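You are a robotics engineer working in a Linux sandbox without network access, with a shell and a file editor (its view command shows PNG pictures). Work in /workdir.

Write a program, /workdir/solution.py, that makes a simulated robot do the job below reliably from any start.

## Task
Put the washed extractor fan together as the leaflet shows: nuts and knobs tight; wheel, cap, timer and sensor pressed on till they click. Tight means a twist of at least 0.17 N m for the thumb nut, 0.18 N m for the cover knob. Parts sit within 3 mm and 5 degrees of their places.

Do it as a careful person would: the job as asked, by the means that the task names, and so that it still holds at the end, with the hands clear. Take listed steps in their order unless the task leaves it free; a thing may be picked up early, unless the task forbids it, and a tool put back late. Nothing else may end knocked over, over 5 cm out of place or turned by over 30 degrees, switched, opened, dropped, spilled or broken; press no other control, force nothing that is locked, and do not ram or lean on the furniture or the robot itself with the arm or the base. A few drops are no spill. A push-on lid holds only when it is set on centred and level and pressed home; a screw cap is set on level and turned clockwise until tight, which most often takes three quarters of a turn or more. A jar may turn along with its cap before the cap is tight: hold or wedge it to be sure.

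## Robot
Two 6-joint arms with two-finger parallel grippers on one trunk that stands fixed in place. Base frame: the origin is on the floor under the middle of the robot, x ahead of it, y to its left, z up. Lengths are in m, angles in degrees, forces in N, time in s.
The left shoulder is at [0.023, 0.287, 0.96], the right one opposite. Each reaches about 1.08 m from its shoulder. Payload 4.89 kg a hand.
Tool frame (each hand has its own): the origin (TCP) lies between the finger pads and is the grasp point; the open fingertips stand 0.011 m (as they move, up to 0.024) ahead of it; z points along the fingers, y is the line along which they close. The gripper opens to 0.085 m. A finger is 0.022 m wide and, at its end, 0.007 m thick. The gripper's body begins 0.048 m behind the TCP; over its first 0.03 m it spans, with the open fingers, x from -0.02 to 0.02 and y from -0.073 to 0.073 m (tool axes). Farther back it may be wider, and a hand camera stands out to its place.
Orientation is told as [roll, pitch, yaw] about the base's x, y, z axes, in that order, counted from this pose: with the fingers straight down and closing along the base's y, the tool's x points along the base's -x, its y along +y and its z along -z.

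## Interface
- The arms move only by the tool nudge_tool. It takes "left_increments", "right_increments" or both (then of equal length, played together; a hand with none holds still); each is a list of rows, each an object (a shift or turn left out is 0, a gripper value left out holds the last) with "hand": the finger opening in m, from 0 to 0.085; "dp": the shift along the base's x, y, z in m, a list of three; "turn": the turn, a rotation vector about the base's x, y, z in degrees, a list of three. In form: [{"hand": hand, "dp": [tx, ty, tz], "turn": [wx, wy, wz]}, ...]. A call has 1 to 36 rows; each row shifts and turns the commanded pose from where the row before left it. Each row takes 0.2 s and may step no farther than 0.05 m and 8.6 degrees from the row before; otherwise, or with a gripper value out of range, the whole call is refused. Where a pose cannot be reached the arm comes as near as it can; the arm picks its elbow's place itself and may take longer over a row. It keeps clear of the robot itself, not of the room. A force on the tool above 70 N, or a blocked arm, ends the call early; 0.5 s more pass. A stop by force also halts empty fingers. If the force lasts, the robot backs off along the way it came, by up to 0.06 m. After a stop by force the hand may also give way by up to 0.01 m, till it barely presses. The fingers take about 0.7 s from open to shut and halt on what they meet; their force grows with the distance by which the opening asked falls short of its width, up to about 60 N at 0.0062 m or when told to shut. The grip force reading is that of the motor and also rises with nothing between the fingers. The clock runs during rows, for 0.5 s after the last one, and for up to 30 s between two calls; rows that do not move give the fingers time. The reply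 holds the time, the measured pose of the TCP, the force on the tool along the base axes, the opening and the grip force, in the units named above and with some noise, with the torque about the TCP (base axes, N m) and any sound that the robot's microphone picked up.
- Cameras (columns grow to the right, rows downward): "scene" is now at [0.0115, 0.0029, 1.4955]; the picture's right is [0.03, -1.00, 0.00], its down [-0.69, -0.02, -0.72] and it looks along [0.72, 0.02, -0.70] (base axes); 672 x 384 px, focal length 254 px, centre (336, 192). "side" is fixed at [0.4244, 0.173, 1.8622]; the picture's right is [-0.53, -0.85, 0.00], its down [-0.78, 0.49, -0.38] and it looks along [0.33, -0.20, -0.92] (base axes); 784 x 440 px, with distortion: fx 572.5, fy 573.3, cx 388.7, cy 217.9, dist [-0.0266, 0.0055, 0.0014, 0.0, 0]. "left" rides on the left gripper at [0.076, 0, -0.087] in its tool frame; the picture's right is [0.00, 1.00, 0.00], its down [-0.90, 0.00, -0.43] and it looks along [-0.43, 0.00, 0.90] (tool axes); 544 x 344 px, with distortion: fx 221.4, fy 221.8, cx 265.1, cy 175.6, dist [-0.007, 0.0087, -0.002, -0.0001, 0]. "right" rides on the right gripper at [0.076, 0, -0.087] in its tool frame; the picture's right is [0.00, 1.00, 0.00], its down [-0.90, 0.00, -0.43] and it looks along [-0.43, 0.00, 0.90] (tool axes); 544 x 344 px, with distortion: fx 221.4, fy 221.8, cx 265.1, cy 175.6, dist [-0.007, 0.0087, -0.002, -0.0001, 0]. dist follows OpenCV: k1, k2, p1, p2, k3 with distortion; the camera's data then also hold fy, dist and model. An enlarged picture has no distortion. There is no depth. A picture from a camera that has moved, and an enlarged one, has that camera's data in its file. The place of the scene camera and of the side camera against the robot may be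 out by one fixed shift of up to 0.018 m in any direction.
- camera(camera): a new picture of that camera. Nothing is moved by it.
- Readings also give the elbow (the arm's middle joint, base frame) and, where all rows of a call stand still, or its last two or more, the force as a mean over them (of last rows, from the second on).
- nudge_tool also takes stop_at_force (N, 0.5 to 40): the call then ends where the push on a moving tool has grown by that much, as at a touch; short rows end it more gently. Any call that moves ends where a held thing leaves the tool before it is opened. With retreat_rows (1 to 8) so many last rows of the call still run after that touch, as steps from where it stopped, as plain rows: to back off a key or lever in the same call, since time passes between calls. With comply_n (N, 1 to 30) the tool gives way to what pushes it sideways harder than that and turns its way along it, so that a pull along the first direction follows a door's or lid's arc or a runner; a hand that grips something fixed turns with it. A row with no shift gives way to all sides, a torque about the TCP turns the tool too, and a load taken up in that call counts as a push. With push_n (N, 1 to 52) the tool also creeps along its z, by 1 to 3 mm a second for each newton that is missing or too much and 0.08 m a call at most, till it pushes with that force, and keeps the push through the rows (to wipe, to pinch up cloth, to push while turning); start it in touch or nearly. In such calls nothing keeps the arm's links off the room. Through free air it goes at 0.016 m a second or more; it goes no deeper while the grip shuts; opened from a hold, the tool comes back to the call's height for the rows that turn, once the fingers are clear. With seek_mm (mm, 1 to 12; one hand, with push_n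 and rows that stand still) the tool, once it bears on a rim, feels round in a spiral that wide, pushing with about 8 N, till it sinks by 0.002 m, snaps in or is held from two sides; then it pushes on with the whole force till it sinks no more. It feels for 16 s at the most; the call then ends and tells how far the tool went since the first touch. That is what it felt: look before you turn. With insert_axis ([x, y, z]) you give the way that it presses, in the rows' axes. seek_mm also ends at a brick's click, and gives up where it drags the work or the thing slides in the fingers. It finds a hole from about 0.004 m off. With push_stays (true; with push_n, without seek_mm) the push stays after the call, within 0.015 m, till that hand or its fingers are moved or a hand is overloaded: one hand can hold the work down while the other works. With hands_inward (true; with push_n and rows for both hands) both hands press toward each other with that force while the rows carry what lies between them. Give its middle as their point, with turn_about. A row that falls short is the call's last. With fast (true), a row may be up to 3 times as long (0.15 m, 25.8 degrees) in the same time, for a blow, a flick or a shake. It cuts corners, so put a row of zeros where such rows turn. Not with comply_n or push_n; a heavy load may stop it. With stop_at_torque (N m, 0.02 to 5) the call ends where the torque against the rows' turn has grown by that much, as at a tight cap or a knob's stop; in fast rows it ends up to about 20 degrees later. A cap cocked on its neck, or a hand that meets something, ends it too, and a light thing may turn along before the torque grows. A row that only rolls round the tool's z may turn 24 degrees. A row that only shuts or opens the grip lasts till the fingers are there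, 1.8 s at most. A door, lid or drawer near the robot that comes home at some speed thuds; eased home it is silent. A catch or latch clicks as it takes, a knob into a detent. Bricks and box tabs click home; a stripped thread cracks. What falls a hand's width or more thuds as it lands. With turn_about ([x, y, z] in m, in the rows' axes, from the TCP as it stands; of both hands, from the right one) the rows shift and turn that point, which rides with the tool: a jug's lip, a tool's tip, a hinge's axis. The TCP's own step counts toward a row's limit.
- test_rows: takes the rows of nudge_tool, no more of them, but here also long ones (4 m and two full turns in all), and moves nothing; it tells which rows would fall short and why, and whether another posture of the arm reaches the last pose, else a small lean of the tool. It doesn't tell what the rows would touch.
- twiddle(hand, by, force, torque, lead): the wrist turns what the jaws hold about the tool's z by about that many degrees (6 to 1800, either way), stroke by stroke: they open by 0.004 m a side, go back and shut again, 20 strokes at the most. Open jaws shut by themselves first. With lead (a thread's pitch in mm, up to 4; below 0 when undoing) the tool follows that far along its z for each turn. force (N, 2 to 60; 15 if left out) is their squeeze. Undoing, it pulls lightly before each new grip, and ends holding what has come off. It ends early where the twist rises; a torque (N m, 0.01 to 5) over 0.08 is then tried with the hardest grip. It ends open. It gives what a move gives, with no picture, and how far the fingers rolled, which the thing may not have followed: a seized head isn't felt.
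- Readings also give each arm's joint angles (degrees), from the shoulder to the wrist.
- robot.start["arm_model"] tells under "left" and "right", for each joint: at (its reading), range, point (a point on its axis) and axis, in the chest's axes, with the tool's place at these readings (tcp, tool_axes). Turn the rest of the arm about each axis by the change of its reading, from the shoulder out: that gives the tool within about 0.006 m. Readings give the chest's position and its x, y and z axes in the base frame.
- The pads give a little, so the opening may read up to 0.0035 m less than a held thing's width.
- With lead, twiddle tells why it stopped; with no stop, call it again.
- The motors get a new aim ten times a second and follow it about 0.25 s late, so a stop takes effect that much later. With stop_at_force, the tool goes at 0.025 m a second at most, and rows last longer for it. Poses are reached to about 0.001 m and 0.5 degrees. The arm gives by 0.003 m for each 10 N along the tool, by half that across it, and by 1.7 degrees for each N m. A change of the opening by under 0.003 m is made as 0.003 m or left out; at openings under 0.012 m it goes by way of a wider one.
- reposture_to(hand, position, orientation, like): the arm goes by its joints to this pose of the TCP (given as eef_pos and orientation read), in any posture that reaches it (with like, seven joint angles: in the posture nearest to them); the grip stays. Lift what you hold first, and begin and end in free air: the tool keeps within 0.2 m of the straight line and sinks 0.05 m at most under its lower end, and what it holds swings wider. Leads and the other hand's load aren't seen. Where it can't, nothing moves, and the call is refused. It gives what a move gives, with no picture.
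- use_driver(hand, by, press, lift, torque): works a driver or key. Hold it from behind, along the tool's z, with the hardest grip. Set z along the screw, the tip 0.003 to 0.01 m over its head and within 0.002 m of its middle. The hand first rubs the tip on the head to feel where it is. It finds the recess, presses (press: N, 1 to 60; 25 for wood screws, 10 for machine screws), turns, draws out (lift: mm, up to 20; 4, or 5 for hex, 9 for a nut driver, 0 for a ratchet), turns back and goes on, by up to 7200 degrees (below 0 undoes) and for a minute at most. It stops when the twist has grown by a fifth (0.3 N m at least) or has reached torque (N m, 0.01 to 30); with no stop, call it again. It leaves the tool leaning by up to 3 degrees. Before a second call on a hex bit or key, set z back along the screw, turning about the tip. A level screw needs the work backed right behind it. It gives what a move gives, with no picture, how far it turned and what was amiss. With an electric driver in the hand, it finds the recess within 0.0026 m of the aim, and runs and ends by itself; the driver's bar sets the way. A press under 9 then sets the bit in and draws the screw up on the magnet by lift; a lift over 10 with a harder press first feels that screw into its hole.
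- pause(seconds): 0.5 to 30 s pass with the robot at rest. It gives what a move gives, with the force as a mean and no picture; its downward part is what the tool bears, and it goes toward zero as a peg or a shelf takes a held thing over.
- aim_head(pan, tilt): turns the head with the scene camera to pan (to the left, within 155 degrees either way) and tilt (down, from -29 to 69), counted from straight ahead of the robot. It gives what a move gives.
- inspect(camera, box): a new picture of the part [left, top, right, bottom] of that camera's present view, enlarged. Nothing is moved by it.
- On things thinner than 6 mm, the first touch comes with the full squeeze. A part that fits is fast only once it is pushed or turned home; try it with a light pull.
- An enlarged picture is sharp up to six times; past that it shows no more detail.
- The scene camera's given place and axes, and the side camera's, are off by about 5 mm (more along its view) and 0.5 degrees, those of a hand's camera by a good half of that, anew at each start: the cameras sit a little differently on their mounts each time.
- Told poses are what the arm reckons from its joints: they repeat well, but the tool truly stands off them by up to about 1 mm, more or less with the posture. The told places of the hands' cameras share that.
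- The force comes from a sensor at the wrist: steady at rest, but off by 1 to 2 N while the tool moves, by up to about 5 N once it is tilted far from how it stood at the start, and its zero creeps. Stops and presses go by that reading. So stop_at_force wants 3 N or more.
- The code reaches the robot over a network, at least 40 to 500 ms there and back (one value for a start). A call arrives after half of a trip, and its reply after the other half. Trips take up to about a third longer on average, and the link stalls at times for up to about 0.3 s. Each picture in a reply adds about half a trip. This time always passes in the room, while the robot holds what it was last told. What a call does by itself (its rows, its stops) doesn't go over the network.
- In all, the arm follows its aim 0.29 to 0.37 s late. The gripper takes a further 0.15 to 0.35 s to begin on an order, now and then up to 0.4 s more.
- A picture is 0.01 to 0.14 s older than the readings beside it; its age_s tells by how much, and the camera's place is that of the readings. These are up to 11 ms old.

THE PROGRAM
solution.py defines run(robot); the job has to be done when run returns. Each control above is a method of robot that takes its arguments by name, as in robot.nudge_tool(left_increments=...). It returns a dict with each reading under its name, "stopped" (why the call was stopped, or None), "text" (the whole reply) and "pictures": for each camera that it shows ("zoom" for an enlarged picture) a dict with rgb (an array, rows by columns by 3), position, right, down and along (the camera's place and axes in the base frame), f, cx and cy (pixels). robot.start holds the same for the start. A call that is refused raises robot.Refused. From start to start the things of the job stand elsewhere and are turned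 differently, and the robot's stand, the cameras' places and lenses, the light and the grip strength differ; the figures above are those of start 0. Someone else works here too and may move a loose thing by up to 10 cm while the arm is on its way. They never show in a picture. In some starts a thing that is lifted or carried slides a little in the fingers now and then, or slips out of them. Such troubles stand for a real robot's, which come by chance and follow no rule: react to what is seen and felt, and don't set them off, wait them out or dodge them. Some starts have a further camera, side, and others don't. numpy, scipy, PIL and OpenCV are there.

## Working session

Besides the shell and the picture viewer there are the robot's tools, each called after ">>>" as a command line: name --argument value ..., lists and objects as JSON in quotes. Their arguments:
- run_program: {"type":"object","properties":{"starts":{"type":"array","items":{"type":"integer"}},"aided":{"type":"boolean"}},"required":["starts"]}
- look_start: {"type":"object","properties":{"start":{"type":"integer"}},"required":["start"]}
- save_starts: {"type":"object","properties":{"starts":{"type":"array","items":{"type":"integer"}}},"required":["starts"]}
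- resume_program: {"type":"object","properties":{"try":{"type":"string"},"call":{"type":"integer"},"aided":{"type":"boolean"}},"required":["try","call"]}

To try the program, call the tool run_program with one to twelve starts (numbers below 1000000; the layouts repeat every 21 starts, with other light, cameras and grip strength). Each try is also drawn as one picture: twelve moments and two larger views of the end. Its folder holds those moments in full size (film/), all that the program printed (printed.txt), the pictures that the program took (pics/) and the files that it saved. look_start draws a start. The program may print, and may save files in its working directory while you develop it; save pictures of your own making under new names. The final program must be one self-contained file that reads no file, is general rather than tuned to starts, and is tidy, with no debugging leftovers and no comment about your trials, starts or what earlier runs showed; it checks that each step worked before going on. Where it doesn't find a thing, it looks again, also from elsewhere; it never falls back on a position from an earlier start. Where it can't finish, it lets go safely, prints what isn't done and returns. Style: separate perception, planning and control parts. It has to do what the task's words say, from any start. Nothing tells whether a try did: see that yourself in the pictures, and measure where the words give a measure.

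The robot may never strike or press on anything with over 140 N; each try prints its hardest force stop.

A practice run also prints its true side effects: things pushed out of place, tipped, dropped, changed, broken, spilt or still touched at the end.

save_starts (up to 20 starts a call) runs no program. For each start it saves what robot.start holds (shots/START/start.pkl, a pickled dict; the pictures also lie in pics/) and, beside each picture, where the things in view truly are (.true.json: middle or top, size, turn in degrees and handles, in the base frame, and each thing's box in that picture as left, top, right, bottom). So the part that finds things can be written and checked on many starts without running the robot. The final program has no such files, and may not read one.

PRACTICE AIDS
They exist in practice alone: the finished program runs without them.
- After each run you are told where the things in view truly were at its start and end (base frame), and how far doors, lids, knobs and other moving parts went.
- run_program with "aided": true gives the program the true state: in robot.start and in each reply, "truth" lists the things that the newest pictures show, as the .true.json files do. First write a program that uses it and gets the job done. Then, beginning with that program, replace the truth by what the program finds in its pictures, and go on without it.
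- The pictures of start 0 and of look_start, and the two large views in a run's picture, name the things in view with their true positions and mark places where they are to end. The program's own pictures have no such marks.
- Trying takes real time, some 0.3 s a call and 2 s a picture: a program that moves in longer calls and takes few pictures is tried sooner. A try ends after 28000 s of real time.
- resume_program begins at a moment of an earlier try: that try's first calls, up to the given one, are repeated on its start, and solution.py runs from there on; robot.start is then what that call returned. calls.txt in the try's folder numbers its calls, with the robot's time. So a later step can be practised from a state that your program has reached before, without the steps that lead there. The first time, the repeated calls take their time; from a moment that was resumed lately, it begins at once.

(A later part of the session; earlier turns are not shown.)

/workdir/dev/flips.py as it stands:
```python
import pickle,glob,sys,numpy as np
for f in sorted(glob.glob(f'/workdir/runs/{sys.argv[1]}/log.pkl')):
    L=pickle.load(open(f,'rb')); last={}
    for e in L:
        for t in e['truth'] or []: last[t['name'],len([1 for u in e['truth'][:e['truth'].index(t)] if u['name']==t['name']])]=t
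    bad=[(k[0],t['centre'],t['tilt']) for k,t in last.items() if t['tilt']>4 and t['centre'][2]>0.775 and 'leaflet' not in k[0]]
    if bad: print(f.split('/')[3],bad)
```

```bash
cd /workdir/dev && cat src/70_skills*
```

```text
# ======================================================================================
# Control: skills
# ======================================================================================

PRESS_FORCES = (18, 26, 34, 43, 52)
THREAD_PITCH = 1 * MM
ROLL_STEP = 24
HOME_MM, CLICKED_MM = 2, 1
DRAG_FORCE = 4
DOWNWARD = [0, 0, -1]


def holds(arm, width):
    return -0.0045 < arm.gap - width < 0.002


def take(hands, thing, seat):
    """Pick a loose thing up in a way that suits its next move, and give the plan of that move;
    None if it cannot be picked up as it lies."""
    world = hands.world
    for attempt in range(5):
        plan = hands.planner(thing).transfer(world.seat_poses(seat))
        if plan is None and attempt:
            return None
        if plan is None:
            if not hands.examine(thing, thing.middle):
                raise Setback(f"the {thing.kind.name} is not where it was")
            continue
        arm, grasp, gap = plan.arm, thing.pose @ plan.grasp, plan.gap
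        trace(0, 'plan', thing.kind.name, arm.side, 'cost', plan.cost, 'gap', gap / MM, 'grasp', arm.linkage.tilt_and_yaw(grasp), 'to', plan.goal[:3, 3], arm.linkage.tilt_and_yaw(plan.goal @ plan.grasp), plan.seats)
        if not attempt:
            hands.look_at_loose(arm, thing, arm.linkage.tilt_and_yaw(grasp)[3], gap)
            continue
        lowest = apply(grasp, gripper_shape(round(gap / MM)).corners)[:, 2].min()
        above = UP * (thing.corners[:, 2].max() + 0.01 - lowest)
        hands.travel(arm, arm.linkage.leaned(shifted(grasp, above), 0.003), gap)
        world.measure(thing, arm.eye.zoom(thing.corners, 0.008))
        if np.linalg.norm((thing.pose @ plan.grasp - grasp)[:3, 3]) < 2.5 * MM and \
                angle_between((thing.pose @ plan.grasp)[:3, 1], grasp[:3, 1]) < 8:
            grab(arm, thing, thing.pose @ plan.grasp, above, plan.width)
            return plan
    raise Setback(f"the {thing.kind.name} does not hold still")


def grab(arm, thing, grasp, above, width):
    arm.settle(arm.linkage.leaned(shifted(grasp, above), 0.003), within=0.8 * MM)
    if arm.feel(grasp, 5, step=0.004):
        raise Setback(f"the fingers met something on their way to the {thing.kind.name}")
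    arm.set_gap(0)
    if not holds(arm, width):
        raise Setback(f"the fingers did not close on the {thing.kind.name}")
    closed_on = inverse(arm.tool) @ grasp
    arm.load, thing.held = thing, pose(closed_on[:3, 3] * (1, 0, 1)) @ inverse(grasp) @ thing.pose


def drag(hands, thing):
    """Draw a thing out of a tight spot with the fingertips pressed lightly on it."""
    arm, tool, shift = hands.planner(thing).drag()
    trace(0, 'drag', thing.kind.name, arm.side, thing.middle, arm.linkage.tilt_and_yaw(tool), shift)
    hands.travel(arm, arm.linkage.leaned(shifted(tool, UP * 0.01), 0.003), 0)
    arm.settle(arm.linkage.leaned(shifted(tool, UP * 0.005), 0.003), within=0.8 * MM)
    thing.lost = thing.fallen = True
    if arm.feel(shifted(tool, -UP * 0.004), 3):
        arm.play(arm.rows_to(shifted(arm.tool, shift), 0.004), push_n=DRAG_FORCE, insert_axis=DOWNWARD)
        thing.pose = shifted(thing.pose, shift)
    arm.back_off()


def let_go(arm, thing, where):
    thing.pose, thing.held, arm.load = where, None, None
    arm.set_gap(open_gap(arm.gap + MM))


def tool_for(thing, goal, height):
    """The pose of the tool with a held thing so many mm above a goal."""
    return shifted(goal, UP * height * MM) @ inverse(thing.held)


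def height_over(arm, thing, goal):
    return ((arm.tool @ thing.held)[2, 3] - goal[2, 3]) / MM


def lower_onto_table(hands, arm, thing, goal, start):
    """From so many mm up, lower a held thing till it or nearly the fingers touch, and let go."""
    end = max(hover(tool_for(thing, goal, 0), open_gap(arm.gap), hands.world.floor) / MM, -8)
    arm.glide(tool_for(thing, goal, max(start, end)))
    arm.feel(tool_for(thing, goal, end), 3.5, step=0.0015)
    thing.lost = thing.fallen = thing.fallen or abs(height_over(arm, thing, goal)) > 3
    let_go(arm, thing, goal)


def set_down(hands, arm, thing, goal):
    hands.carry(arm, thing, tool_for(thing, goal, 22))
    hands.world.measure_held(thing, arm.eye.zoom(apply(arm.tool @ thing.held, thing.kind.shape.corners), 0.008))
    lower_onto_table(hands, arm, thing, goal, 8)


def put_aside(hands, arm, thing):
    """Put a thing on the table when it is not known how it sits in the fingers."""
    goal = hands.planner(thing).way_down(arm)
    hands.carry(arm, thing, tool_for(thing, goal, 50))
    thing.fallen = True
    lower_onto_table(hands, arm, thing, goal, 50)


def push_till_click(arm, thing):
    """Push straight down on a part, harder step by step, till it clicks; then ease off."""
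    for force in PRESS_FORCES:
        if arm.heard_click or arm.play([STILL] * 3, push_n=force, insert_axis=DOWNWARD):
            break
    arm.play([STILL] * 5, push_n=3, insert_axis=DOWNWARD)
    thing.clicked = arm.heard_click


def insert(hands, arm, thing, seat, goal):
    """Slip a held part into its seat, as far as it goes lightly, and let go of it. A part with a
    long snap is pushed home first, while the pads cushion the jolt."""
    world = hands.world
    hands.carry(arm, thing, tool_for(thing, goal, seat.entry + 10))
    arm.heard_click = False
    for _ in range(3):
        corners = np.vstack([apply(at, thing.kind.shape.corners) for at in (goal, arm.tool @ thing.held)])
        picture = arm.eye.zoom(corners, 0.012)
        world.measure_held(thing, picture)
        world.align(picture, thing)
        arm.settle(tool_for(thing, goal, seat.entry + 3))
        arm.feel(tool_for(thing, goal, -3), 6)
        trace(0, 'inserted to', height_over(arm, thing, goal), 'off', ((arm.tool @ thing.held) - goal)[:2, 3] / MM)
        if height_over(arm, thing, goal) > seat.slip:
            arm.play([STILL] * 2, push_n=10, seek_mm=4, insert_axis=DOWNWARD)
            trace(0, 'sought to', height_over(arm, thing, goal), 'off', ((arm.tool @ thing.held) - goal)[:2, 3] / MM)
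        if height_over(arm, thing, goal) <= seat.slip:
            if seat.long_snap:
                push_till_click(arm, thing)
            let_go(arm, thing, shifted(goal, UP * max(height_over(arm, thing, goal), 0) * MM))
            thing.fixed = True
            return
        arm.glide(arm.linkage.leaned(tool_for(thing, goal, seat.entry + 10), 0.003), step=0.01)
    raise Setback(f"the {thing.kind.name} does not go into its seat")


def height_in_seat(hands, arm, thing, seat, most):
    """How many mm a part stands above its seat, as a hand sees it from where it is; or as it shows
    from all round, if it seems to lean or to stand higher than at most."""
    world, start, gap = hands.world, arm.tool, arm.gap
    home = world.seat_poses(seat)[0, 2, 3]
    if not world.measure_seated(thing, seat, hands.look_at_seated(arm, thing)) or thing.pose[2, 3] - home > most * MM:
        if not hands.examine(thing, thing.middle) or world.pose_in_seat(thing, seat) is None:
            thing.fixed, thing.clicked, thing.fallen = False, False, True
            raise Setback(f"the {thing.kind.name} does not stand in its seat")
        thing.pose = world.pose_in_seat(thing, seat)
        hands.travel(arm, start, gap)
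    return (thing.pose[2, 3] - home) / MM


def check_home(hands, thing, seat):
    """Make sure that a part is right down in its seat."""
    arm = hands.working
    spot = np.r_[thing.pose[:2, 3], thing.corners[:, 2].max() + 0.055]
    hands.travel(arm, arm.linkage.leaned(pose(spot, arm.tool[:3, :3])), max(arm.gap, 0.03))
    height = height_in_seat(hands, arm, thing, seat, HOME_MM)
    trace(0, 'DONE', thing.kind.name, height, hands.working.reply["clock"])
    if height > HOME_MM:
        thing.clicked = False
        raise Setback(f"the {thing.kind.name} stands {height:.1f} mm above its seat")
    thing.pose = shifted(thing.pose, -UP * height * MM)


def press(hands, thing, seat):
    """Press a part with the fingertips till it clicks, or shows that it has clicked before."""
    gap, home = seat.press_gap * MM, hands.world.seat_poses(seat)[0]
    top = home[:3, 3] + UP * (thing.kind.shape.corners[:, 2].max() + tip_reach(gap))
    yaws = heading(thing.pose[:3, 0]) + (np.array(CROSSWISE) if thing.kind.period else np.arange(0, 360, 15))
    arm, tool = hands.planner(thing).upright_tool(top, gap, yaws)
    hands.travel(arm, arm.linkage.leaned(shifted(tool, UP * (seat.slip + 8) * MM), 0.003), gap)
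    arm.settle(shifted(tool, UP * (seat.slip + 3) * MM), within=0.6 * MM)
    arm.heard_click = False
    if arm.feel(shifted(tool, -UP * 0.005), 4):
        push_till_click(arm, thing)
    felt = (arm.tool - tool)[2, 3] / MM
    trace(0, 'pressed to', felt, thing.clicked)
    arm.back_off()
    thing.clicked = arm.heard_click
    if not thing.clicked:
        hands.travel(arm, arm.linkage.leaned(shifted(tool, UP * 0.035), 0.003), 0.03)
        height = height_in_seat(hands, arm, thing, seat, seat.slip)
        if max(height, felt) > CLICKED_MM:
            raise Setback(f"the {thing.kind.name} does not click and stands {height:.1f} mm above its seat")


def twist_rows(angle, step):
    """Rows that turn the tool clockwise, seen from above, and follow the thread down."""
    count = math.ceil(abs(angle) / step)
    return [{"turn": [0, 0, -angle / count], "dp": [0, 0, -THREAD_PITCH * angle / count / 360]}] * count


def run_down(arm, width, stroke, turns):
    """Spin a nut down in light strokes; tells whether it came to bear."""
    cycle = ([{"hand": width - 0.0017}] + [STILL] * 2 + twist_rows(stroke, ROLL_STEP) + [STILL]
             + [{"hand": width + 0.008}] + [STILL] * 2 + twist_rows(-stroke, ROLL_STEP) + [STILL])
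    per_call = max(MOST_ROWS // len(cycle), 1)
    for _ in range(math.ceil(turns * 360 / stroke / per_call)):
        if arm.play(cycle * per_call, stop_at_torque=0.12):
            return True
    return False


def tighten(arm, torque, room):
    """Turn a nut with the hardest grip, by so many degrees at most; gives the greatest twist felt."""
    arm.set_gap(0)
    rest, greatest = arm.reading("wrist_torque")[2], 0.0
    for _ in range(int(room / 4)):
        arm.play(twist_rows(4, 4) + [STILL] * 2)
        twist = arm.reading("wrist_torque")[2] - rest
        greatest = max(greatest, twist)
        if twist > torque or twist < greatest - 0.15:
            break
    return greatest


def screw(hands, thing, seat):
    """Run a nut or knob down its thread and tighten it well beyond the torque asked for; gives the twist reached."""
    hold, home = thing.kind.grips[0], hands.world.seat_poses(seat)[0]
    gap = hold.width + 0.008
    spot = home[:3, 3] + UP * (hold.lowest + 0.003 + tip_reach(hold.width))
    arm, first, last = hands.planner(thing).sweep(spot, gap)
    bearing = False
    for _ in range(6):
        hands.travel(arm, arm.linkage.leaned(pose(spot + UP * 0.035, tool_rotation(first - 15)), 0.003), gap)
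        height = height_in_seat(hands, arm, thing, seat, seat.slip) * MM
        yaw = first - (first - heading(thing.pose[:3, :3] @ hold.across)) % 30
        tool = pose(spot, tool_rotation(yaw))
        arm.settle(arm.linkage.leaned(shifted(tool, UP * 0.02), 0.003))
        if arm.feel(tool, 5, step=0.004):
            raise Setback(f"the fingers met something on their way to the {thing.kind.name}")
        trace(0, 'screw', thing.kind.name, 'height', height / MM, 'yaw', yaw, 'to', last)
        if bearing and height < 3.5 * MM:
            twist = tighten(arm, 2.5 * seat.torque, 48)
            arm.set_gap(gap)
            trace(0, 'twist', twist)
            if twist > 1.7 * seat.torque:
                thing.pose[2, 3] = home[2, 3]
                return twist
            bearing = twist > 0.1
        else:
            bearing = run_down(arm, hold.width, min((yaw - last) // 30 * 30, 300), max(height, 0) / THREAD_PITCH + 2)
            arm.set_gap(gap)
        arm.glide(arm.linkage.leaned(shifted(arm.tool, UP * 0.035), 0.003))
    raise Setback(f"the {thing.kind.name} does not get tight")
```

```bash
cd /workdir/runs; ls | tail -8; for d in 035/*75* 035/*82* 038/*213* 038/*301* 038/*309*; do echo == $d; done; ls 038* | head -30; cat /workdir/dev/summ.sh
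```

```text
038_start213
038_start214
038_start215
038_start216
038_start218
038_start219
038_start301
038_start309
== 035/*75*
== 035/*82*
== 038/*213*
== 038/*301*
== 038/*309*
038_start200:
calls.txt
film
film.png
log.pkl
pics
printed.txt
solution.py
trace.txt

038_start203:
calls.txt
film
film.png
log.pkl
pics
printed.txt
solution.py
trace.txt

038_start211:
calls.txt
film
film.png
log.pkl
pics
printed.txt
solution.py
trace.txt

cd /workdir/dev; R=$1
python flips.py "$R*"
echo twists; grep -h "twist" ../runs/${R}_start*/trace.txt | awk '{printf "%s ",$3}'; echo
echo snaps; grep -c "heard: snap" ../runs/${R}_start*/trace.txt | sed 's/.*://' | tr '\n' ' '; echo
echo other sounds; grep -h -o "heard: [a-z, ]*" ../runs/${R}_start*/trace.txt | grep -v snap | sort | uniq -c
echo seeks; grep -h -B14 "sought to" ../runs/${R}_start*/trace.txt | grep -o "held [a-z]*" | sort | uniq -c | tr '\n' ' '; echo
```

```bash
cd /workdir/dev && cat src/80_job* src/60_arm* src/24_kinds*
```

```text
# ======================================================================================
# The job
# ======================================================================================

ATTEMPTS = 14


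def choose(world, seat):
    """The loose part for a seat that lies nearest to it."""
    loose = [thing for thing in world.things if thing.kind is seat.kind and not thing.fixed]
    place = world.seat_poses(seat)[0, :3, 3]
    return min(loose, key=lambda thing: np.inf if thing.pose is None else np.linalg.norm(thing.middle - place))


def measure_base(hands, seat):
    """Measure the part that another is to sit on."""
    base = hands.world.base_of(seat)
    arm, tool = hands.planner().upright_tool(base.pose[:3, 3] + UP * 0.14, 0.05, range(0, 360, 15), [hands.working])
    hands.travel(arm, tool, 0.05)
    hands.world.measure(base, hands.look_at_seated(arm, base))


def bring(hands, thing, seat):
    """Get a part into its seat, by way of the table where it has to be turned or handed on."""
    for _ in range(8):
        if thing.lost:
            hands.find_again(thing, hands.world.seat_poses(seat)[0])
        if hands.world.pose_in_seat(thing, seat) is not None:
            thing.pose, thing.fixed = hands.world.pose_in_seat(thing, seat), True
            return
        plan = take(hands, thing, seat)
        if plan is None:
            drag(hands, thing)
        elif plan.seats:
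            return insert(hands, plan.arm, thing, seat, plan.goal)
        else:
            set_down(hands, plan.arm, thing, plan.goal)
    raise Setback(f"the {thing.kind.name} does not get to its seat")


def fit_part(hands, thing, seat):
    """Do one of the leaflet's steps, or what is left of it."""
    if not thing.fixed:
        bring(hands, thing, seat)
    if seat.press_gap is not None and not thing.clicked:
        press(hands, thing, seat)
    state = "clicked" if thing.clicked else "seated"
    if seat.torque is not None:
        state = f"tight at {screw(hands, thing, seat):.2f} N m"
    check_home(hands, thing, seat)
    print(f"{thing.kind.name}: {state}")


def free_hand(hands):
    """Get the hand at work empty and open again after a setback."""
    arm = hands.working
    if arm is None:
        return
    thing = arm.load
    if thing and arm.gap > 0.002:
        put_aside(hands, arm, thing)
    elif thing:
        thing.pose, thing.held, arm.load = arm.tool @ thing.held, None, None
        thing.pose = shifted(thing.pose, UP * (hands.world.floor - thing.floor))
        thing.lost = thing.fallen = True
    elif arm.reading("gripper_force") > 5 and arm.gap > 0.003:
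        arm.set_gap(open_gap(arm.gap))


def persist(hands, step):
    """Try a step till it works; the last setback is passed on."""
    for attempt in range(ATTEMPTS):
        try:
            if attempt:
                free_hand(hands)
            return step()
        except FAILURES as setback:
            if attempt == ATTEMPTS - 1:
                raise
            print(f"Trying again: {setback}")


def get_ready(hands):
    """Find the things, and calibrate both hands on the base plate."""
    for arm in hands.arms:
        hands.park(arm)
    hands.search(hands.world.things)
    if hands.world.plate.lost:
        raise Setback("the base plate is nowhere to be seen")
    for arm in reversed(hands.arms):
        hands.calibrate(arm)


def withdraw(hands):
    """Leave the hands empty and clear of the work."""
    try:
        persist(hands, lambda: free_hand(hands))
        persist(hands, lambda: hands.working and hands.park(hands.working))
    except FAILURES as setback:
        print(f"The hands are not clear: {setback}")


def run(robot):
    hands = Hands(robot, World())
    steps = list(LEAFLET_STEPS[:STEPS])
    try:
        persist(hands, partial(get_ready, hands))
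        while steps:
            seat = steps[0]
            if seat.kind is WHEEL:
                persist(hands, partial(measure_base, hands, seat))
            persist(hands, partial(fit_part, hands, choose(hands.world, seat), seat))
            steps.pop(0)
    except FAILURES as setback:
        print(f"Giving up: {setback}. Not fitted: {', '.join(seat.kind.name for seat in steps)}.")
    withdraw(hands)


# ======================================================================================
# Control: one arm
# ======================================================================================

MOST_ROWS, ROW_SHIFT, ROW_TURN = 36, 0.049, 8.5
STILL = {"dp": [0, 0, 0]}


class Arm:
    """Moves one arm and keeps its latest readings. load is the thing that it holds;
    heard_click tells that a catch has taken and has not popped open since."""

    def __init__(self, robot, side):
        self.robot, self.side, self.reply = robot, side, robot.start
        chest = pose(robot.start["chest position"], np.array(robot.start["chest axes"]).T)
        self.linkage = Linkage(robot.start["arm_model"][side], chest)
        self.outward = np.sign(self.linkage.base[1])
        self.eye = Eye(robot, self)
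        self.load, self.heard_click = None, False

    def reading(self, name):
        return np.array(self.reply[f"{self.side}_{name}"], float)

    @property
    def tool(self):
        rotation = Rotation.from_euler("xyz", self.reading("orientation"), degrees=True).as_matrix()
        return pose(self.reading("eef_pos") + self.eye.bias, rotation @ TOOL_DOWN)

    @property
    def gap(self):
        return float(self.reading("finger_gap"))

    def play(self, rows, **options):
        """Run rows, in as many calls as it takes; tells whether something stopped them."""
        for first in range(0, len(rows), MOST_ROWS):
            increments = {f"{self.side}_increments": rows[first:first + MOST_ROWS]}
            try:
                self.reply = self.robot.nudge_tool(**increments, **options)
            except self.robot.Refused as refusal:
                raise Setback(f"a move was refused: {refusal}") from refusal
            for sound in re.findall("snap|click|pop", " ".join(re.findall("heard:.*", self.reply["text"]))):
                self.heard_click = sound != "pop"
            notes = [re.sub(r" \((left|right) hand\)|; the commanded.*|the force on the tool changed by as much as was asked", "", l)[:260] for l in self.reply["text"].split("\n") if not l.startswith(("left_", "right_", "chest", "head ", "clock", "left joints", "right joints"))]
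            trace(3 - bool(notes or options), self.side, self.reply["clock"], len(rows), options or '', self.tool[:3, 3], self.reading("orientation"), 'F', self.reading("force"), 'T', self.reading("wrist_torque")[2], 'gap', self.gap / MM, *notes)
            if self.load and "left the tool" in (self.reply["stopped"] or ""):
                raise Setback(f"something slipped from the {self.side} hand")
            if self.reply["stopped"]:
                return True
        return False

    @staticmethod
    def rows(poses):
        """The rows that lead through some poses, none of them longer than a row may be."""
        rows = []
        for a, b in zip(poses, poses[1:]):
            shift, rotation = b[:3, 3] - a[:3, 3], turn_vector(b[:3, :3] @ a[:3, :3].T)
            count = math.ceil(max(np.linalg.norm(shift) / ROW_SHIFT, np.linalg.norm(rotation) / ROW_TURN, 1))
            rows += [{"dp": (shift / count).tolist(), "turn": (rotation / count).tolist()}] * count
        return rows

    def rows_to(self, target, step):
        return self.rows(self.linkage.between(self.tool, target, step, TURN_STEP))

    def miss(self, target):
        """The distance and the angle by which the tool is off a pose."""
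        off = inverse(target) @ self.tool
        return np.linalg.norm(off[:3, 3]), np.linalg.norm(turn_vector(off[:3, :3]))

    def follow(self, poses, gap=None, gap_at=0):
        """Go through free air along poses that begin with the present one, changing the gap at one of them."""
        change = [{"hand": gap}, STILL, STILL] if gap is not None and abs(gap - self.gap) > 0.0015 else []
        stopped = self.play(self.rows(poses[:gap_at + 1]) + change + self.rows(poses[gap_at:]) + [STILL])
        distance, angle = self.miss(poses[-1])
        if stopped or distance > 0.006 or angle > 4:
            raise Setback(f"the {self.side} arm fell short ({self.reply['stopped'] or 'out of reach'})")

    def glide(self, target, step=0.02):
        self.follow(self.linkage.between(self.tool, target, step, TURN_STEP))

    def settle(self, target, within=0.3 * MM):
        """Get to a pose close by as exactly as the joints allow."""
        for _ in range(5):
            distance, angle = self.miss(target)
            if math.hypot(*(self.tool - target)[:2, 3]) < within and distance < 0.001 and angle < 0.4:
                return
            self.glide(target, step=0.01)

    def feel(self, target, force, step=0.002):
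        """Go slowly to a pose; tells whether the tool touched something on the way."""
        return self.play(self.rows_to(target, step) + [STILL], stop_at_force=force)

    def back_off(self):
        """Rise till the arm, which gives under a push, is free again."""
        self.play([{"dp": [0, 0, 0.015]}] * 2 + [STILL])

    def set_gap(self, gap):
        self.play([{"hand": float(np.clip(gap, 0, WIDEST_GAP))}, STILL, STILL])


# ======================================================================================
# The kinds of things on the table
# ======================================================================================

Grip = namedtuple("Grip", "width at across lowest cost")
Grip.__doc__ = "Pads this far apart meet round the point at, closing along across, no lower than lowest."


@dataclass(eq=False)
class Kind:
    """period is the turn after which a thing looks the same (0 if round). lies lists its own
    directions that point down as it is laid out, sides those that do so when it is put on its side.
    shows is the part of its outline that has to be in sight against the table to find it.
    A reversible thing is the same either way up; mark is the radius of a pale disc on its top."""

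    name: str
    shape: Shape
    paints: tuple
    period: float
    grips: list = field(default_factory=list)
    lies: tuple = ((0, 0, -1),)
    sides: tuple = ()
    shows: float = 0.7
    faces_robot: bool = False
    reversible: bool = False
    mark: float = None

    def resting(self, down, yaw, spot):
        """The pose of such a thing with its middle above a spot on a level surface."""
        rotation = rot_z(yaw) @ swing(down, -UP)
        position = spot - rotation @ self.shape.middle
        position[2] = spot[2] - (self.shape.corners @ rotation[2]).min()
        return pose(position, rotation)

    def yaws(self, down, step):
        if self.faces_robot:
            return np.arange(-40, 41, 5)
        period = self.period if abs(down[2]) == 1 else 360
        return np.arange(0, max(period, 1), step)

    @property
    def is_round(self):
        return self.period < 90

    @property
    def symmetries(self):
        return [rot_z(angle) for angle in range(0, 360, self.period or 15)]

    @property
    def stances(self):
        """Its own directions that may point down when it is put on the table: upright first, on its head last."""
        return [-UP, *(symmetry @ side for symmetry in self.symmetries for side in self.sides), UP]

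    @property
    def attitudes(self):
        """Rotations that sample all the ways in which it may lie after a fall."""
        around = self.period / 2 + np.arange(0, max(self.period, 1), 45)
        downs = [-UP, UP] + [rot_z(angle) @ rot_y(tilt) @ UP for angle in around for tilt in (45, 90, 135)]
        return [rot_z(yaw) @ swing(down, -UP) for down in downs for yaw in self.yaws(down, 30)]


def grip(width, height, across, lowest, cost=0.0):
    return Grip(width * MM, UP * height * MM, unit(across), lowest * MM, cost)


def grips_round(width, height, lowest, step=15, first=0, cost=0.0):
    return [grip(width, height, rot_z(angle)[:, 0], lowest, cost) for angle in range(first, 180, step)]


X, Y, Z = (1, 0, 0), (0, 1, 0), (0, 0, 1)
ON_A_FLAT = (math.cos(math.pi / 12), math.sin(math.pi / 12), 0)

PLATE = Kind("base plate", plate_shape(), ("grey", "dark", "brown"), 360)
LEAFLET = Kind("leaflet", leaflet_shape(), ("grey", "dark", "blue", "red", "amber", "green", "brown"), 360,
               shows=0.03, faces_robot=True)
MOTOR = Kind("motor", motor_shape(), ("grey", "dark", "amber", "brown"), 180,
             grips_round(16, 43, 35) + grips_round(6, 70, 54, cost=2))
NUT = Kind("thumb nut", nut_shape(), ("amber",), 30,
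           grips_round(24, 8.5, 2.5, 30, 15) + [grip(13, 6.5, Z, 0, cost=2)], sides=(ON_A_FLAT,))
WHEEL = Kind("wheel", wheel_shape(), ("blue",), 0, grips_round(22, 24, 14))
CAP = Kind("cap", cap_shape(), ("red",), 0, grips_round(18, 5, 1.5) + [grip(12, 6, Z, 0, cost=2)], sides=(X,))
SENSOR = Kind("sensor", sensor_shape(), ("amber",), 0,
              grips_round(18, 24, 17) + [grip(18, 10, Y, 17), grip(34, 17, Z, 0)],
              lies=(X, (0, 0, -1)), sides=(X,))
TIMER = Kind("timer", timer_shape(), ("green",), 180,
             [grip(26, 24, Y, 17), grip(36, 24, X, 17), grip(35, 17, Z, 0)],
             lies=(Y, (0, 0, -1)), sides=(Y, X), mark=6 * MM)
FILTER = Kind("filter", filter_shape(), ("grey", "dark"), 180,
              [grip(14, 40, X, 38), grip(60, 40, Y, 38), grip(50, 25, Z, 0, cost=2)],
              sides=(X, Y), reversible=True)
COVER = Kind("cover", cover_shape(), ("grey", "dark"), 180, [grip(13, 110, Y, 102)])
KNOB = Kind("knob", knob_shape(), ("dark",), 30,
            grips_round(29.3, 12, 4, 30, 15) + [grip(20, 10, Z, 0, cost=2)], sides=(ON_A_FLAT,))

INVENTORY = (PLATE, COVER, LEAFLET, WHEEL, TIMER, CAP, NUT, NUT, SENSOR, FILTER, MOTOR, KNOB, KNOB)


@dataclass(eq=False)
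class Thing:
    """One thing and what is known of it. A lost thing keeps the pose that it was last seen in,
    if any; a fallen one may lie in any way; held is its pose in the frame of the tool while a hand has it."""

    kind: Kind
    pose: np.ndarray = None
    lost: bool = True
    fixed: bool = False
    fallen: bool = False
    clicked: bool = False
    held: np.ndarray = None

    @property
    def middle(self):
        return apply(self.pose, self.kind.shape.middle)

    @property
    def corners(self):
        return apply(self.pose, self.kind.shape.corners)

    @property
    def floor(self):
        return self.corners[:, 2].min()


@dataclass
class Seat:
    """Where a part belongs on the plate or on another part (mm), and at which yaws. On its way down
    it meets its seat entry mm above that place, and slips on to slip mm above it at most. Then it
    is pressed home by the fingertips, press_gap mm apart, or screwed down to a torque."""

    kind: Kind
    at: tuple
    height: float
    entry: float
    slip: float
    yaws: tuple = tuple(range(0, 360, 15))
    press_gap: float = None
    long_snap: bool = False
    torque: float = None
    on: Kind = PLATE

    def poses(self, base):
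        return np.array([base @ pose(np.r_[self.at, self.height] * MM, rot_z(yaw)) for yaw in self.yaws])


CROSSWISE = (90, -90)
LEAFLET_STEPS = (
    Seat(MOTOR, MOTOR_SEAT, 0, 17, 1.5, CROSSWISE),
    *(Seat(NUT, stud, 32.5, 14.5, 9, torque=0.17) for stud in STUDS),
    Seat(WHEEL, (0, 0), 49, 39, 8, press_gap=13, on=MOTOR),
    Seat(CAP, (0, 0), 81, 7, 4, press_gap=0, on=MOTOR),
    Seat(SENSOR, SENSOR_SEAT, 0, 12.3, 5, press_gap=0),
    Seat(TIMER, TIMER_SEAT, 0, 13, 10, CROSSWISE, press_gap=17, long_snap=True),
    Seat(FILTER, FILTER_SEAT, 0, 15, 1.5, CROSSWISE),
    Seat(COVER, (0, 0), 0, 16.5, 1.5, CROSSWISE),
    *(Seat(KNOB, post, COVER_HEIGHT, 13, 9, torque=0.18) for post in POSTS))
```

```bash
cd /workdir/runs; for d in 035_start75 035_start82 038_start213 038_start301 038_start309; do echo == $d; grep -A400 "plan cover" $d/trace.txt | grep -E "plan cover|held cover|inserted to|sought to|measure cover|DONE cover|align" | head -14 | cut -c1-220; done; echo; echo ALL; for d in 03[3-8]_start*; do [ -f $d/trace.txt ] && echo $d $(grep -A400 "plan cover" $d/trace.txt | sed '/DONE cover/q' | grep -E "inserted to|sought to" | cut -c1-80| tr '\n' '|'); done
```

```text
== 035_start75
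[76] plan cover left cost 0.65 gap 23.00 grasp [  0.     0.     0.   -79.25] to [ 0.7654 -0.0001  0.764 ] [  0.     0.     0.   -89.88] True
  [78] measure cover support 0.62 share 0.38 moved [-0.88  0.55] turn -0.31
[78] plan cover left cost 0.65 gap 23.00 grasp [  0.     0.     0.   -79.56] to [ 0.7654 -0.0001  0.764 ] [  0.     0.     0.   -89.88] True
  [79] measure cover support 0.71 share 0.27 moved [ 0.24 -1.86] turn -0.01
  [80] held cover [-0.06  0.05  0.06 -0.15 -0.05 -0.2 ] support 0.85 share 0.19 | free [-1.6   0.07  0.08 -0.14 -0.03 -0.21] 0.87
  [80] align [0. 0.] support 0.00 evidence 0.00 bias [0.7278 0.2833 0.1   ]
[80] inserted to 0.34 off [-0.1   1.54]
  [81] align [-0.14  0.12] support 0.50 evidence 3.28 bias [0.7278 0.2833 0.1   ]
[81] DONE cover 0.25 971.50
  [85] align [0.02 0.13] support 0.96 evidence 20.75 bias [0.7278 0.2833 0.1   ]
[85] inserted to 5.47 off [0.42 0.2 ]
  [86] align [0. 0.] support 0.00 evidence 0.00 bias [0.7109 0.1497 0.1   ]
  [87] align [0. 0.] support 0.00 evidence 0.00 bias [0.7109 0.1497 0.1   ]
  [88] align [0. 0.] support 0.00 evidence 0.00 bias [0.7109 0.1497 0.1   ]
== 035_start82
[91] plan cover left cost 0.65 gap 23.00 grasp [ 0.    0.    0.   88.91] to [0.7647 0.0998 0.764 ] [  0.     0.     0.   -89.78] True
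  [93] measure cover support 0.88 share 0.37 moved [ 3.38 -2.11] turn -0.05
[93] plan cover left cost 0.65 gap 23.00 grasp [ 0.    0.    0.   88.87] to [0.7647 0.0998 0.764 ] [  0.     0.     0.   -89.78] True
  [94] measure cover support 0.77 share 0.25 moved [-0.32 -0.53] turn 0.02
  [95] held cover [ 0.06 -0.01 -0.1  -0.05 -0.23 -0.21] support 0.85 share 0.19 | free [ 0.45 -0.01 -8.15 -0.06 -0.27 -0.22] 0.86
  [95] align [0. 0.] support 0.00 evidence 0.00 bias [-0.3134 -0.4999  0.2   ]
[95] inserted to 0.20 off [-0.28 -0.1 ]
  [96] align [0.1 0.1] support 0.57 evidence 5.31 bias [-0.3134 -0.4999  0.2   ]
[96] DONE cover 0.95 1091.20
  [100] align [-0.    0.49] support 0.97 evidence 18.94 bias [-0.3134 -0.4999  0.2   ]
[100] inserted to 5.61 off [ 0.24 -0.35]
  [101] align [0. 0.] support 0.00 evidence 0.00 bias [-0.3115 -0.9857  0.2   ]
  [102] align [0. 0.] support 0.00 evidence 0.00 bias [-0.3115 -0.9857  0.2   ]
  [103] align [0. 0.] support 0.00 evidence 0.00 bias [-0.3115 -0.9857  0.2   ]
== 038_start213
[86] plan cover left cost 0.58 gap 23.00 grasp [  0.     0.     0.   -45.68] to [ 0.7647 -0.0501  0.764 ] [  0.     0.     0.   -89.97] True
  [88] measure cover support 0.60 share 0.38 moved [1.48 0.93] turn 0.01
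[88] plan cover left cost 0.58 gap 23.00 grasp [  0.     0.     0.   -45.67] to [ 0.7647 -0.0501  0.764 ] [  0.     0.     0.   -89.97] True
  [89] measure cover support 0.71 share 0.26 moved [-1.62  1.59] turn -0.11
  [90] held cover [ 0.34 -0.    0.23  0.12 -0.16 -0.19] support 0.78 share 0.19 | free [ 2.11 -0.    0.43  0.13  0.01 -0.19] 0.84
  [90] align [0. 0.] support 0.00 evidence 0.00 bias [-0.4965  0.7667 -0.9   ]
[90] inserted to 15.97 off [-0.26  0.38]
[90] sought to -0.03 off [ 0.46 -1.54]
  [91] align [-0.34  0.07] support 0.69 evidence 9.31 bias [-0.4965  0.7667 -0.9   ]
[91] DONE cover -0.31 1099.00
  [95] align [-0.08 -0.21] support 0.97 evidence 22.72 bias [-0.4965  0.7667 -0.9   ]
[95] inserted to 5.74 off [0.47 0.17]
  [96] align [0. 0.] support 0.00 evidence 0.00 bias [-0.4135  0.9798 -0.9   ]
  [97] align [0. 0.] support 0.00 evidence 0.00 bias [-0.4135  0.9798 -0.9   ]
== 038_start301
[85] plan cover left cost 0.55 gap 23.00 grasp [0.   0.   0.   2.42] to [ 0.7652 -0.0501  0.764 ] [  0.     0.     0.   -89.91] True
  [87] measure cover support 0.52 share 0.37 moved [-0.03 -0.77] turn 0.24
[87] plan cover left cost 0.55 gap 23.00 grasp [0.   0.   0.   2.65] to [ 0.7652 -0.0501  0.764 ] [  0.     0.     0.   -89.91] True
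  [88] measure cover support 0.66 share 0.25 moved [ 2.24 -0.22] turn 0.03
  [89] held cover [-0.64  0.01 -0.04 -0.09  0.37 -0.05] support 0.83 share 0.18 | free [-0.75 -0.02 -0.06 -0.12  0.35 -8.05] 0.84
  [89] align [0. 0.] support 0.00 evidence 0.00 bias [1.0795 0.2115 0.9   ]
[89] inserted to 14.85 off [-0.17  0.89]
[89] sought to -0.25 off [-0.57  3.83]
  [90] align [-0.07  0.02] support 0.58 evidence 5.78 bias [1.0795 0.2115 0.9   ]
[90] DONE cover -0.61 1115.20
  [94] align [-0.22  0.48] support 0.71 evidence 10.05 bias [1.0795 0.2115 0.9   ]
[94] inserted to 5.62 off [ 0.27 -0.27]
  [95] align [0. 0.] support 0.00 evidence 0.00 bias [ 1.2995 -0.2729  0.9   ]
  [96] align [0. 0.] support 0.00 evidence 0.00 bias [ 1.2995 -0.2729  0.9   ]
== 038_start309
[89] plan cover left cost 7.04 gap 23.00 grasp [-28.76  -8.55   0.   -73.45] to [ 0.8647 -0.0998  0.764 ] [-30.     0.15   0.   -90.28] True
  [91] measure cover support 0.91 share 0.31 moved [-0.25  3.68] turn -0.16
[91] plan cover left cost 7.05 gap 23.00 grasp [-28.78  -8.47   0.   -73.61] to [ 0.8647 -0.0998  0.764 ] [-30.     0.15   0.   -90.28] True
  [92] measure cover support 0.74 share 0.30 moved [ 1.01 -0.95] turn 0.37
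[98] plan cover left cost 7.04 gap 23.00 grasp [-28.66  -8.88   0.   -72.79] to [ 0.8647 -0.0998  0.764 ] [-30.     0.15   0.   -90.28] True
  [100] measure cover support 0.88 share 0.38 moved [-0.21  0.01] turn 0.00
[100] plan cover left cost 7.04 gap 23.00 grasp [-28.66  -8.88   0.   -72.79] to [ 0.8647 -0.0998  0.764 ] [-30.     0.15   0.   -90.28] True
  [101] measure cover support 0.73 share 0.30 moved [ 1.01 -0.75] turn 0.30
  [102] held cover [-0.49  0.28 -0.02 -0.17 -0.14  0.21] support 0.82 share 0.22 | free [ 0.57  0.26 -0.62 -0.18 -0.15  0.2 ] 0.85
  [102] align [0. 0.] support 0.00 evidence 0.00 bias [-0.0291  0.9157 -0.8   ]
[102] inserted to 0.36 off [ 0.31 -0.62]
  [103] align [ 0.06 -0.01] support 0.70 evidence 6.07 bias [-0.0291  0.9157 -0.8   ]
[103] DONE cover 0.55 1143.10
  [107] align [0. 0.] support 0.00 evidence 0.00 bias [-0.5721  0.1151  0.3   ]

ALL
033_start15 [93] inserted to 0.11 off [-0.37 -0.43]|
033_start27 [80] inserted to 0.35 off [ 0.37 -0.42]|
033_start3 [99] inserted to 0.07 off [0.96 0.62]|
033_start31 [114] inserted to -0.04 off [-0.15 0.06]|
033_start33 [80] inserted to 0.14 off [-0.03 -0.38]|
033_start35 [127] inserted to -0.22 off [-0.42 -0.27]|
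033_start37 [80] inserted to -0.01 off [0.14 0.28]|
033_start39 [84] inserted to 0.05 off [-0.13 -0.31]|
033_start40 [130] inserted to 0.03 off [-0.66 -1.08]|
033_start46 [99] inserted to 0.14 off [-0.75 -0.39]|
033_start55 [112] inserted to 3.65 off [0.12 0.6 ]|[112] sought to -0.10 off [-0.03 -3.27]|
033_start59 [85] inserted to 0.25 off [0.39 0.69]|
034_start63 [98] inserted to -0.17 off [ 0.14 -0.23]|
034_start64 [84] inserted to -0.08 off [ 0.41 -0.29]|
034_start65 [90] inserted to 0.05 off [-0.12 -0.32]|
034_start66 [90] inserted to 0.19 off [0.38 0.19]|
034_start67 [109] inserted to -0.06 off [-0.01 0.46]|
034_start68 [89] inserted to -0.22 off [ 0.02 -0.13]|
034_start69 [96] inserted to 6.28 off [ 0.56 -1.92]|[96] sought to 0.72 off [-1.99 -3.27]|
034_start70 [80] inserted to 0.05 off [ 0.37 -0.1 ]|
034_start71 [90] inserted to 16.00 off [-0.06 -0.28]|[90] sought to -0.30 off [-1.87 5.16]|
034_start72 [89] inserted to -0.10 off [-0.3 -0.43]|
034_start73 [108] inserted to 0.82 off [ 0.14 -1.03]|
034_start74 [84] inserted to 0.09 off [-0.95 -0.31]|
035_start75 [80] inserted to 0.34 off [-0.1 1.54]|
035_start76 [85] inserted to 0.07 off [0.24 0.27]|
035_start77
035_start78 [90] inserted to -0.05 off [ 0.47 -1.24]|
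035_start79 [113] inserted to -0.09 off [ 0.71 -0.16]|
035_start80 [91] inserted to 0.01 off [ 0.2 -0.41]|
035_start81 [90] inserted to 0.05 off [-0.53 -0.31]|
035_start82 [95] inserted to 0.20 off [-0.28 -0.1 ]|
035_start84 [98] inserted to -0.16 off [-1.12 -0.29]|
035_start85 [90] inserted to -0.05 off [-0.28 -0.43]|
035_start86 [84] inserted to 0.12 off [ 0.69 -0.22]|
035_start88 [123] inserted to -0.05 off [-0.27 -1. ]|
036_start200
036_start201 [80] inserted to 0.05 off [-0.25 0.48]|
036_start202 [80] inserted to -0.14 off [-0.74 0.54]|
036_start203
036_start204 [84] inserted to 0.05 off [ 0.24 -0.05]|
036_start205 [80] inserted to 0.07 off [ 0.27 -0.77]|
036_start206 [84] inserted to 0.07 off [ 0.05 -0.2 ]|
036_start207 [89] inserted to -0.04 off [ 0.06 -0.22]|
036_start208 [86] inserted to 0.04 off [ 0.34 -0.93]|
036_start210 [107] inserted to 0.01 off [0.06 0.19]|
036_start77 [86] inserted to -0.09 off [ 0.07 -0.42]|
036_start98 [80] inserted to -0.17 off [-0.76 -0.48]|
038_start200 [94] inserted to 0.13 off [ 0.69 -0.34]|
038_start203 [89] inserted to 0.01 off [-0.06 0.35]|
038_start211 [90] inserted to -0.06 off [0.2 0.71]|
038_start212 [90] inserted to 0.02 off [ 0.11 -0.25]|
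038_start213 [90] inserted to 15.97 off [-0.26 0.38]|[90] sought to -0.03 off [ 0.46 -1.54]|
038_start214 [89] inserted to -0.19 off [ 0.41 -0.11]|
038_start215 [94] inserted to 0.03 off [ 0.07 -0.43]|
038_start216 [86] inserted to 0.17 off [ 0.45 -0.45]|
038_start218 [85] inserted to 0.03 off [ 0.7 -0.51]|
038_start219 [84] inserted to -0.31 off [ 0.04 -0.18]|
038_start301 [89] inserted to 14.85 off [-0.17 0.89]|[89] sought to -0.25 off [-0.57 3.83]|
038_start309 [102] inserted to 0.36 off [ 0.31 -0.62]|
```

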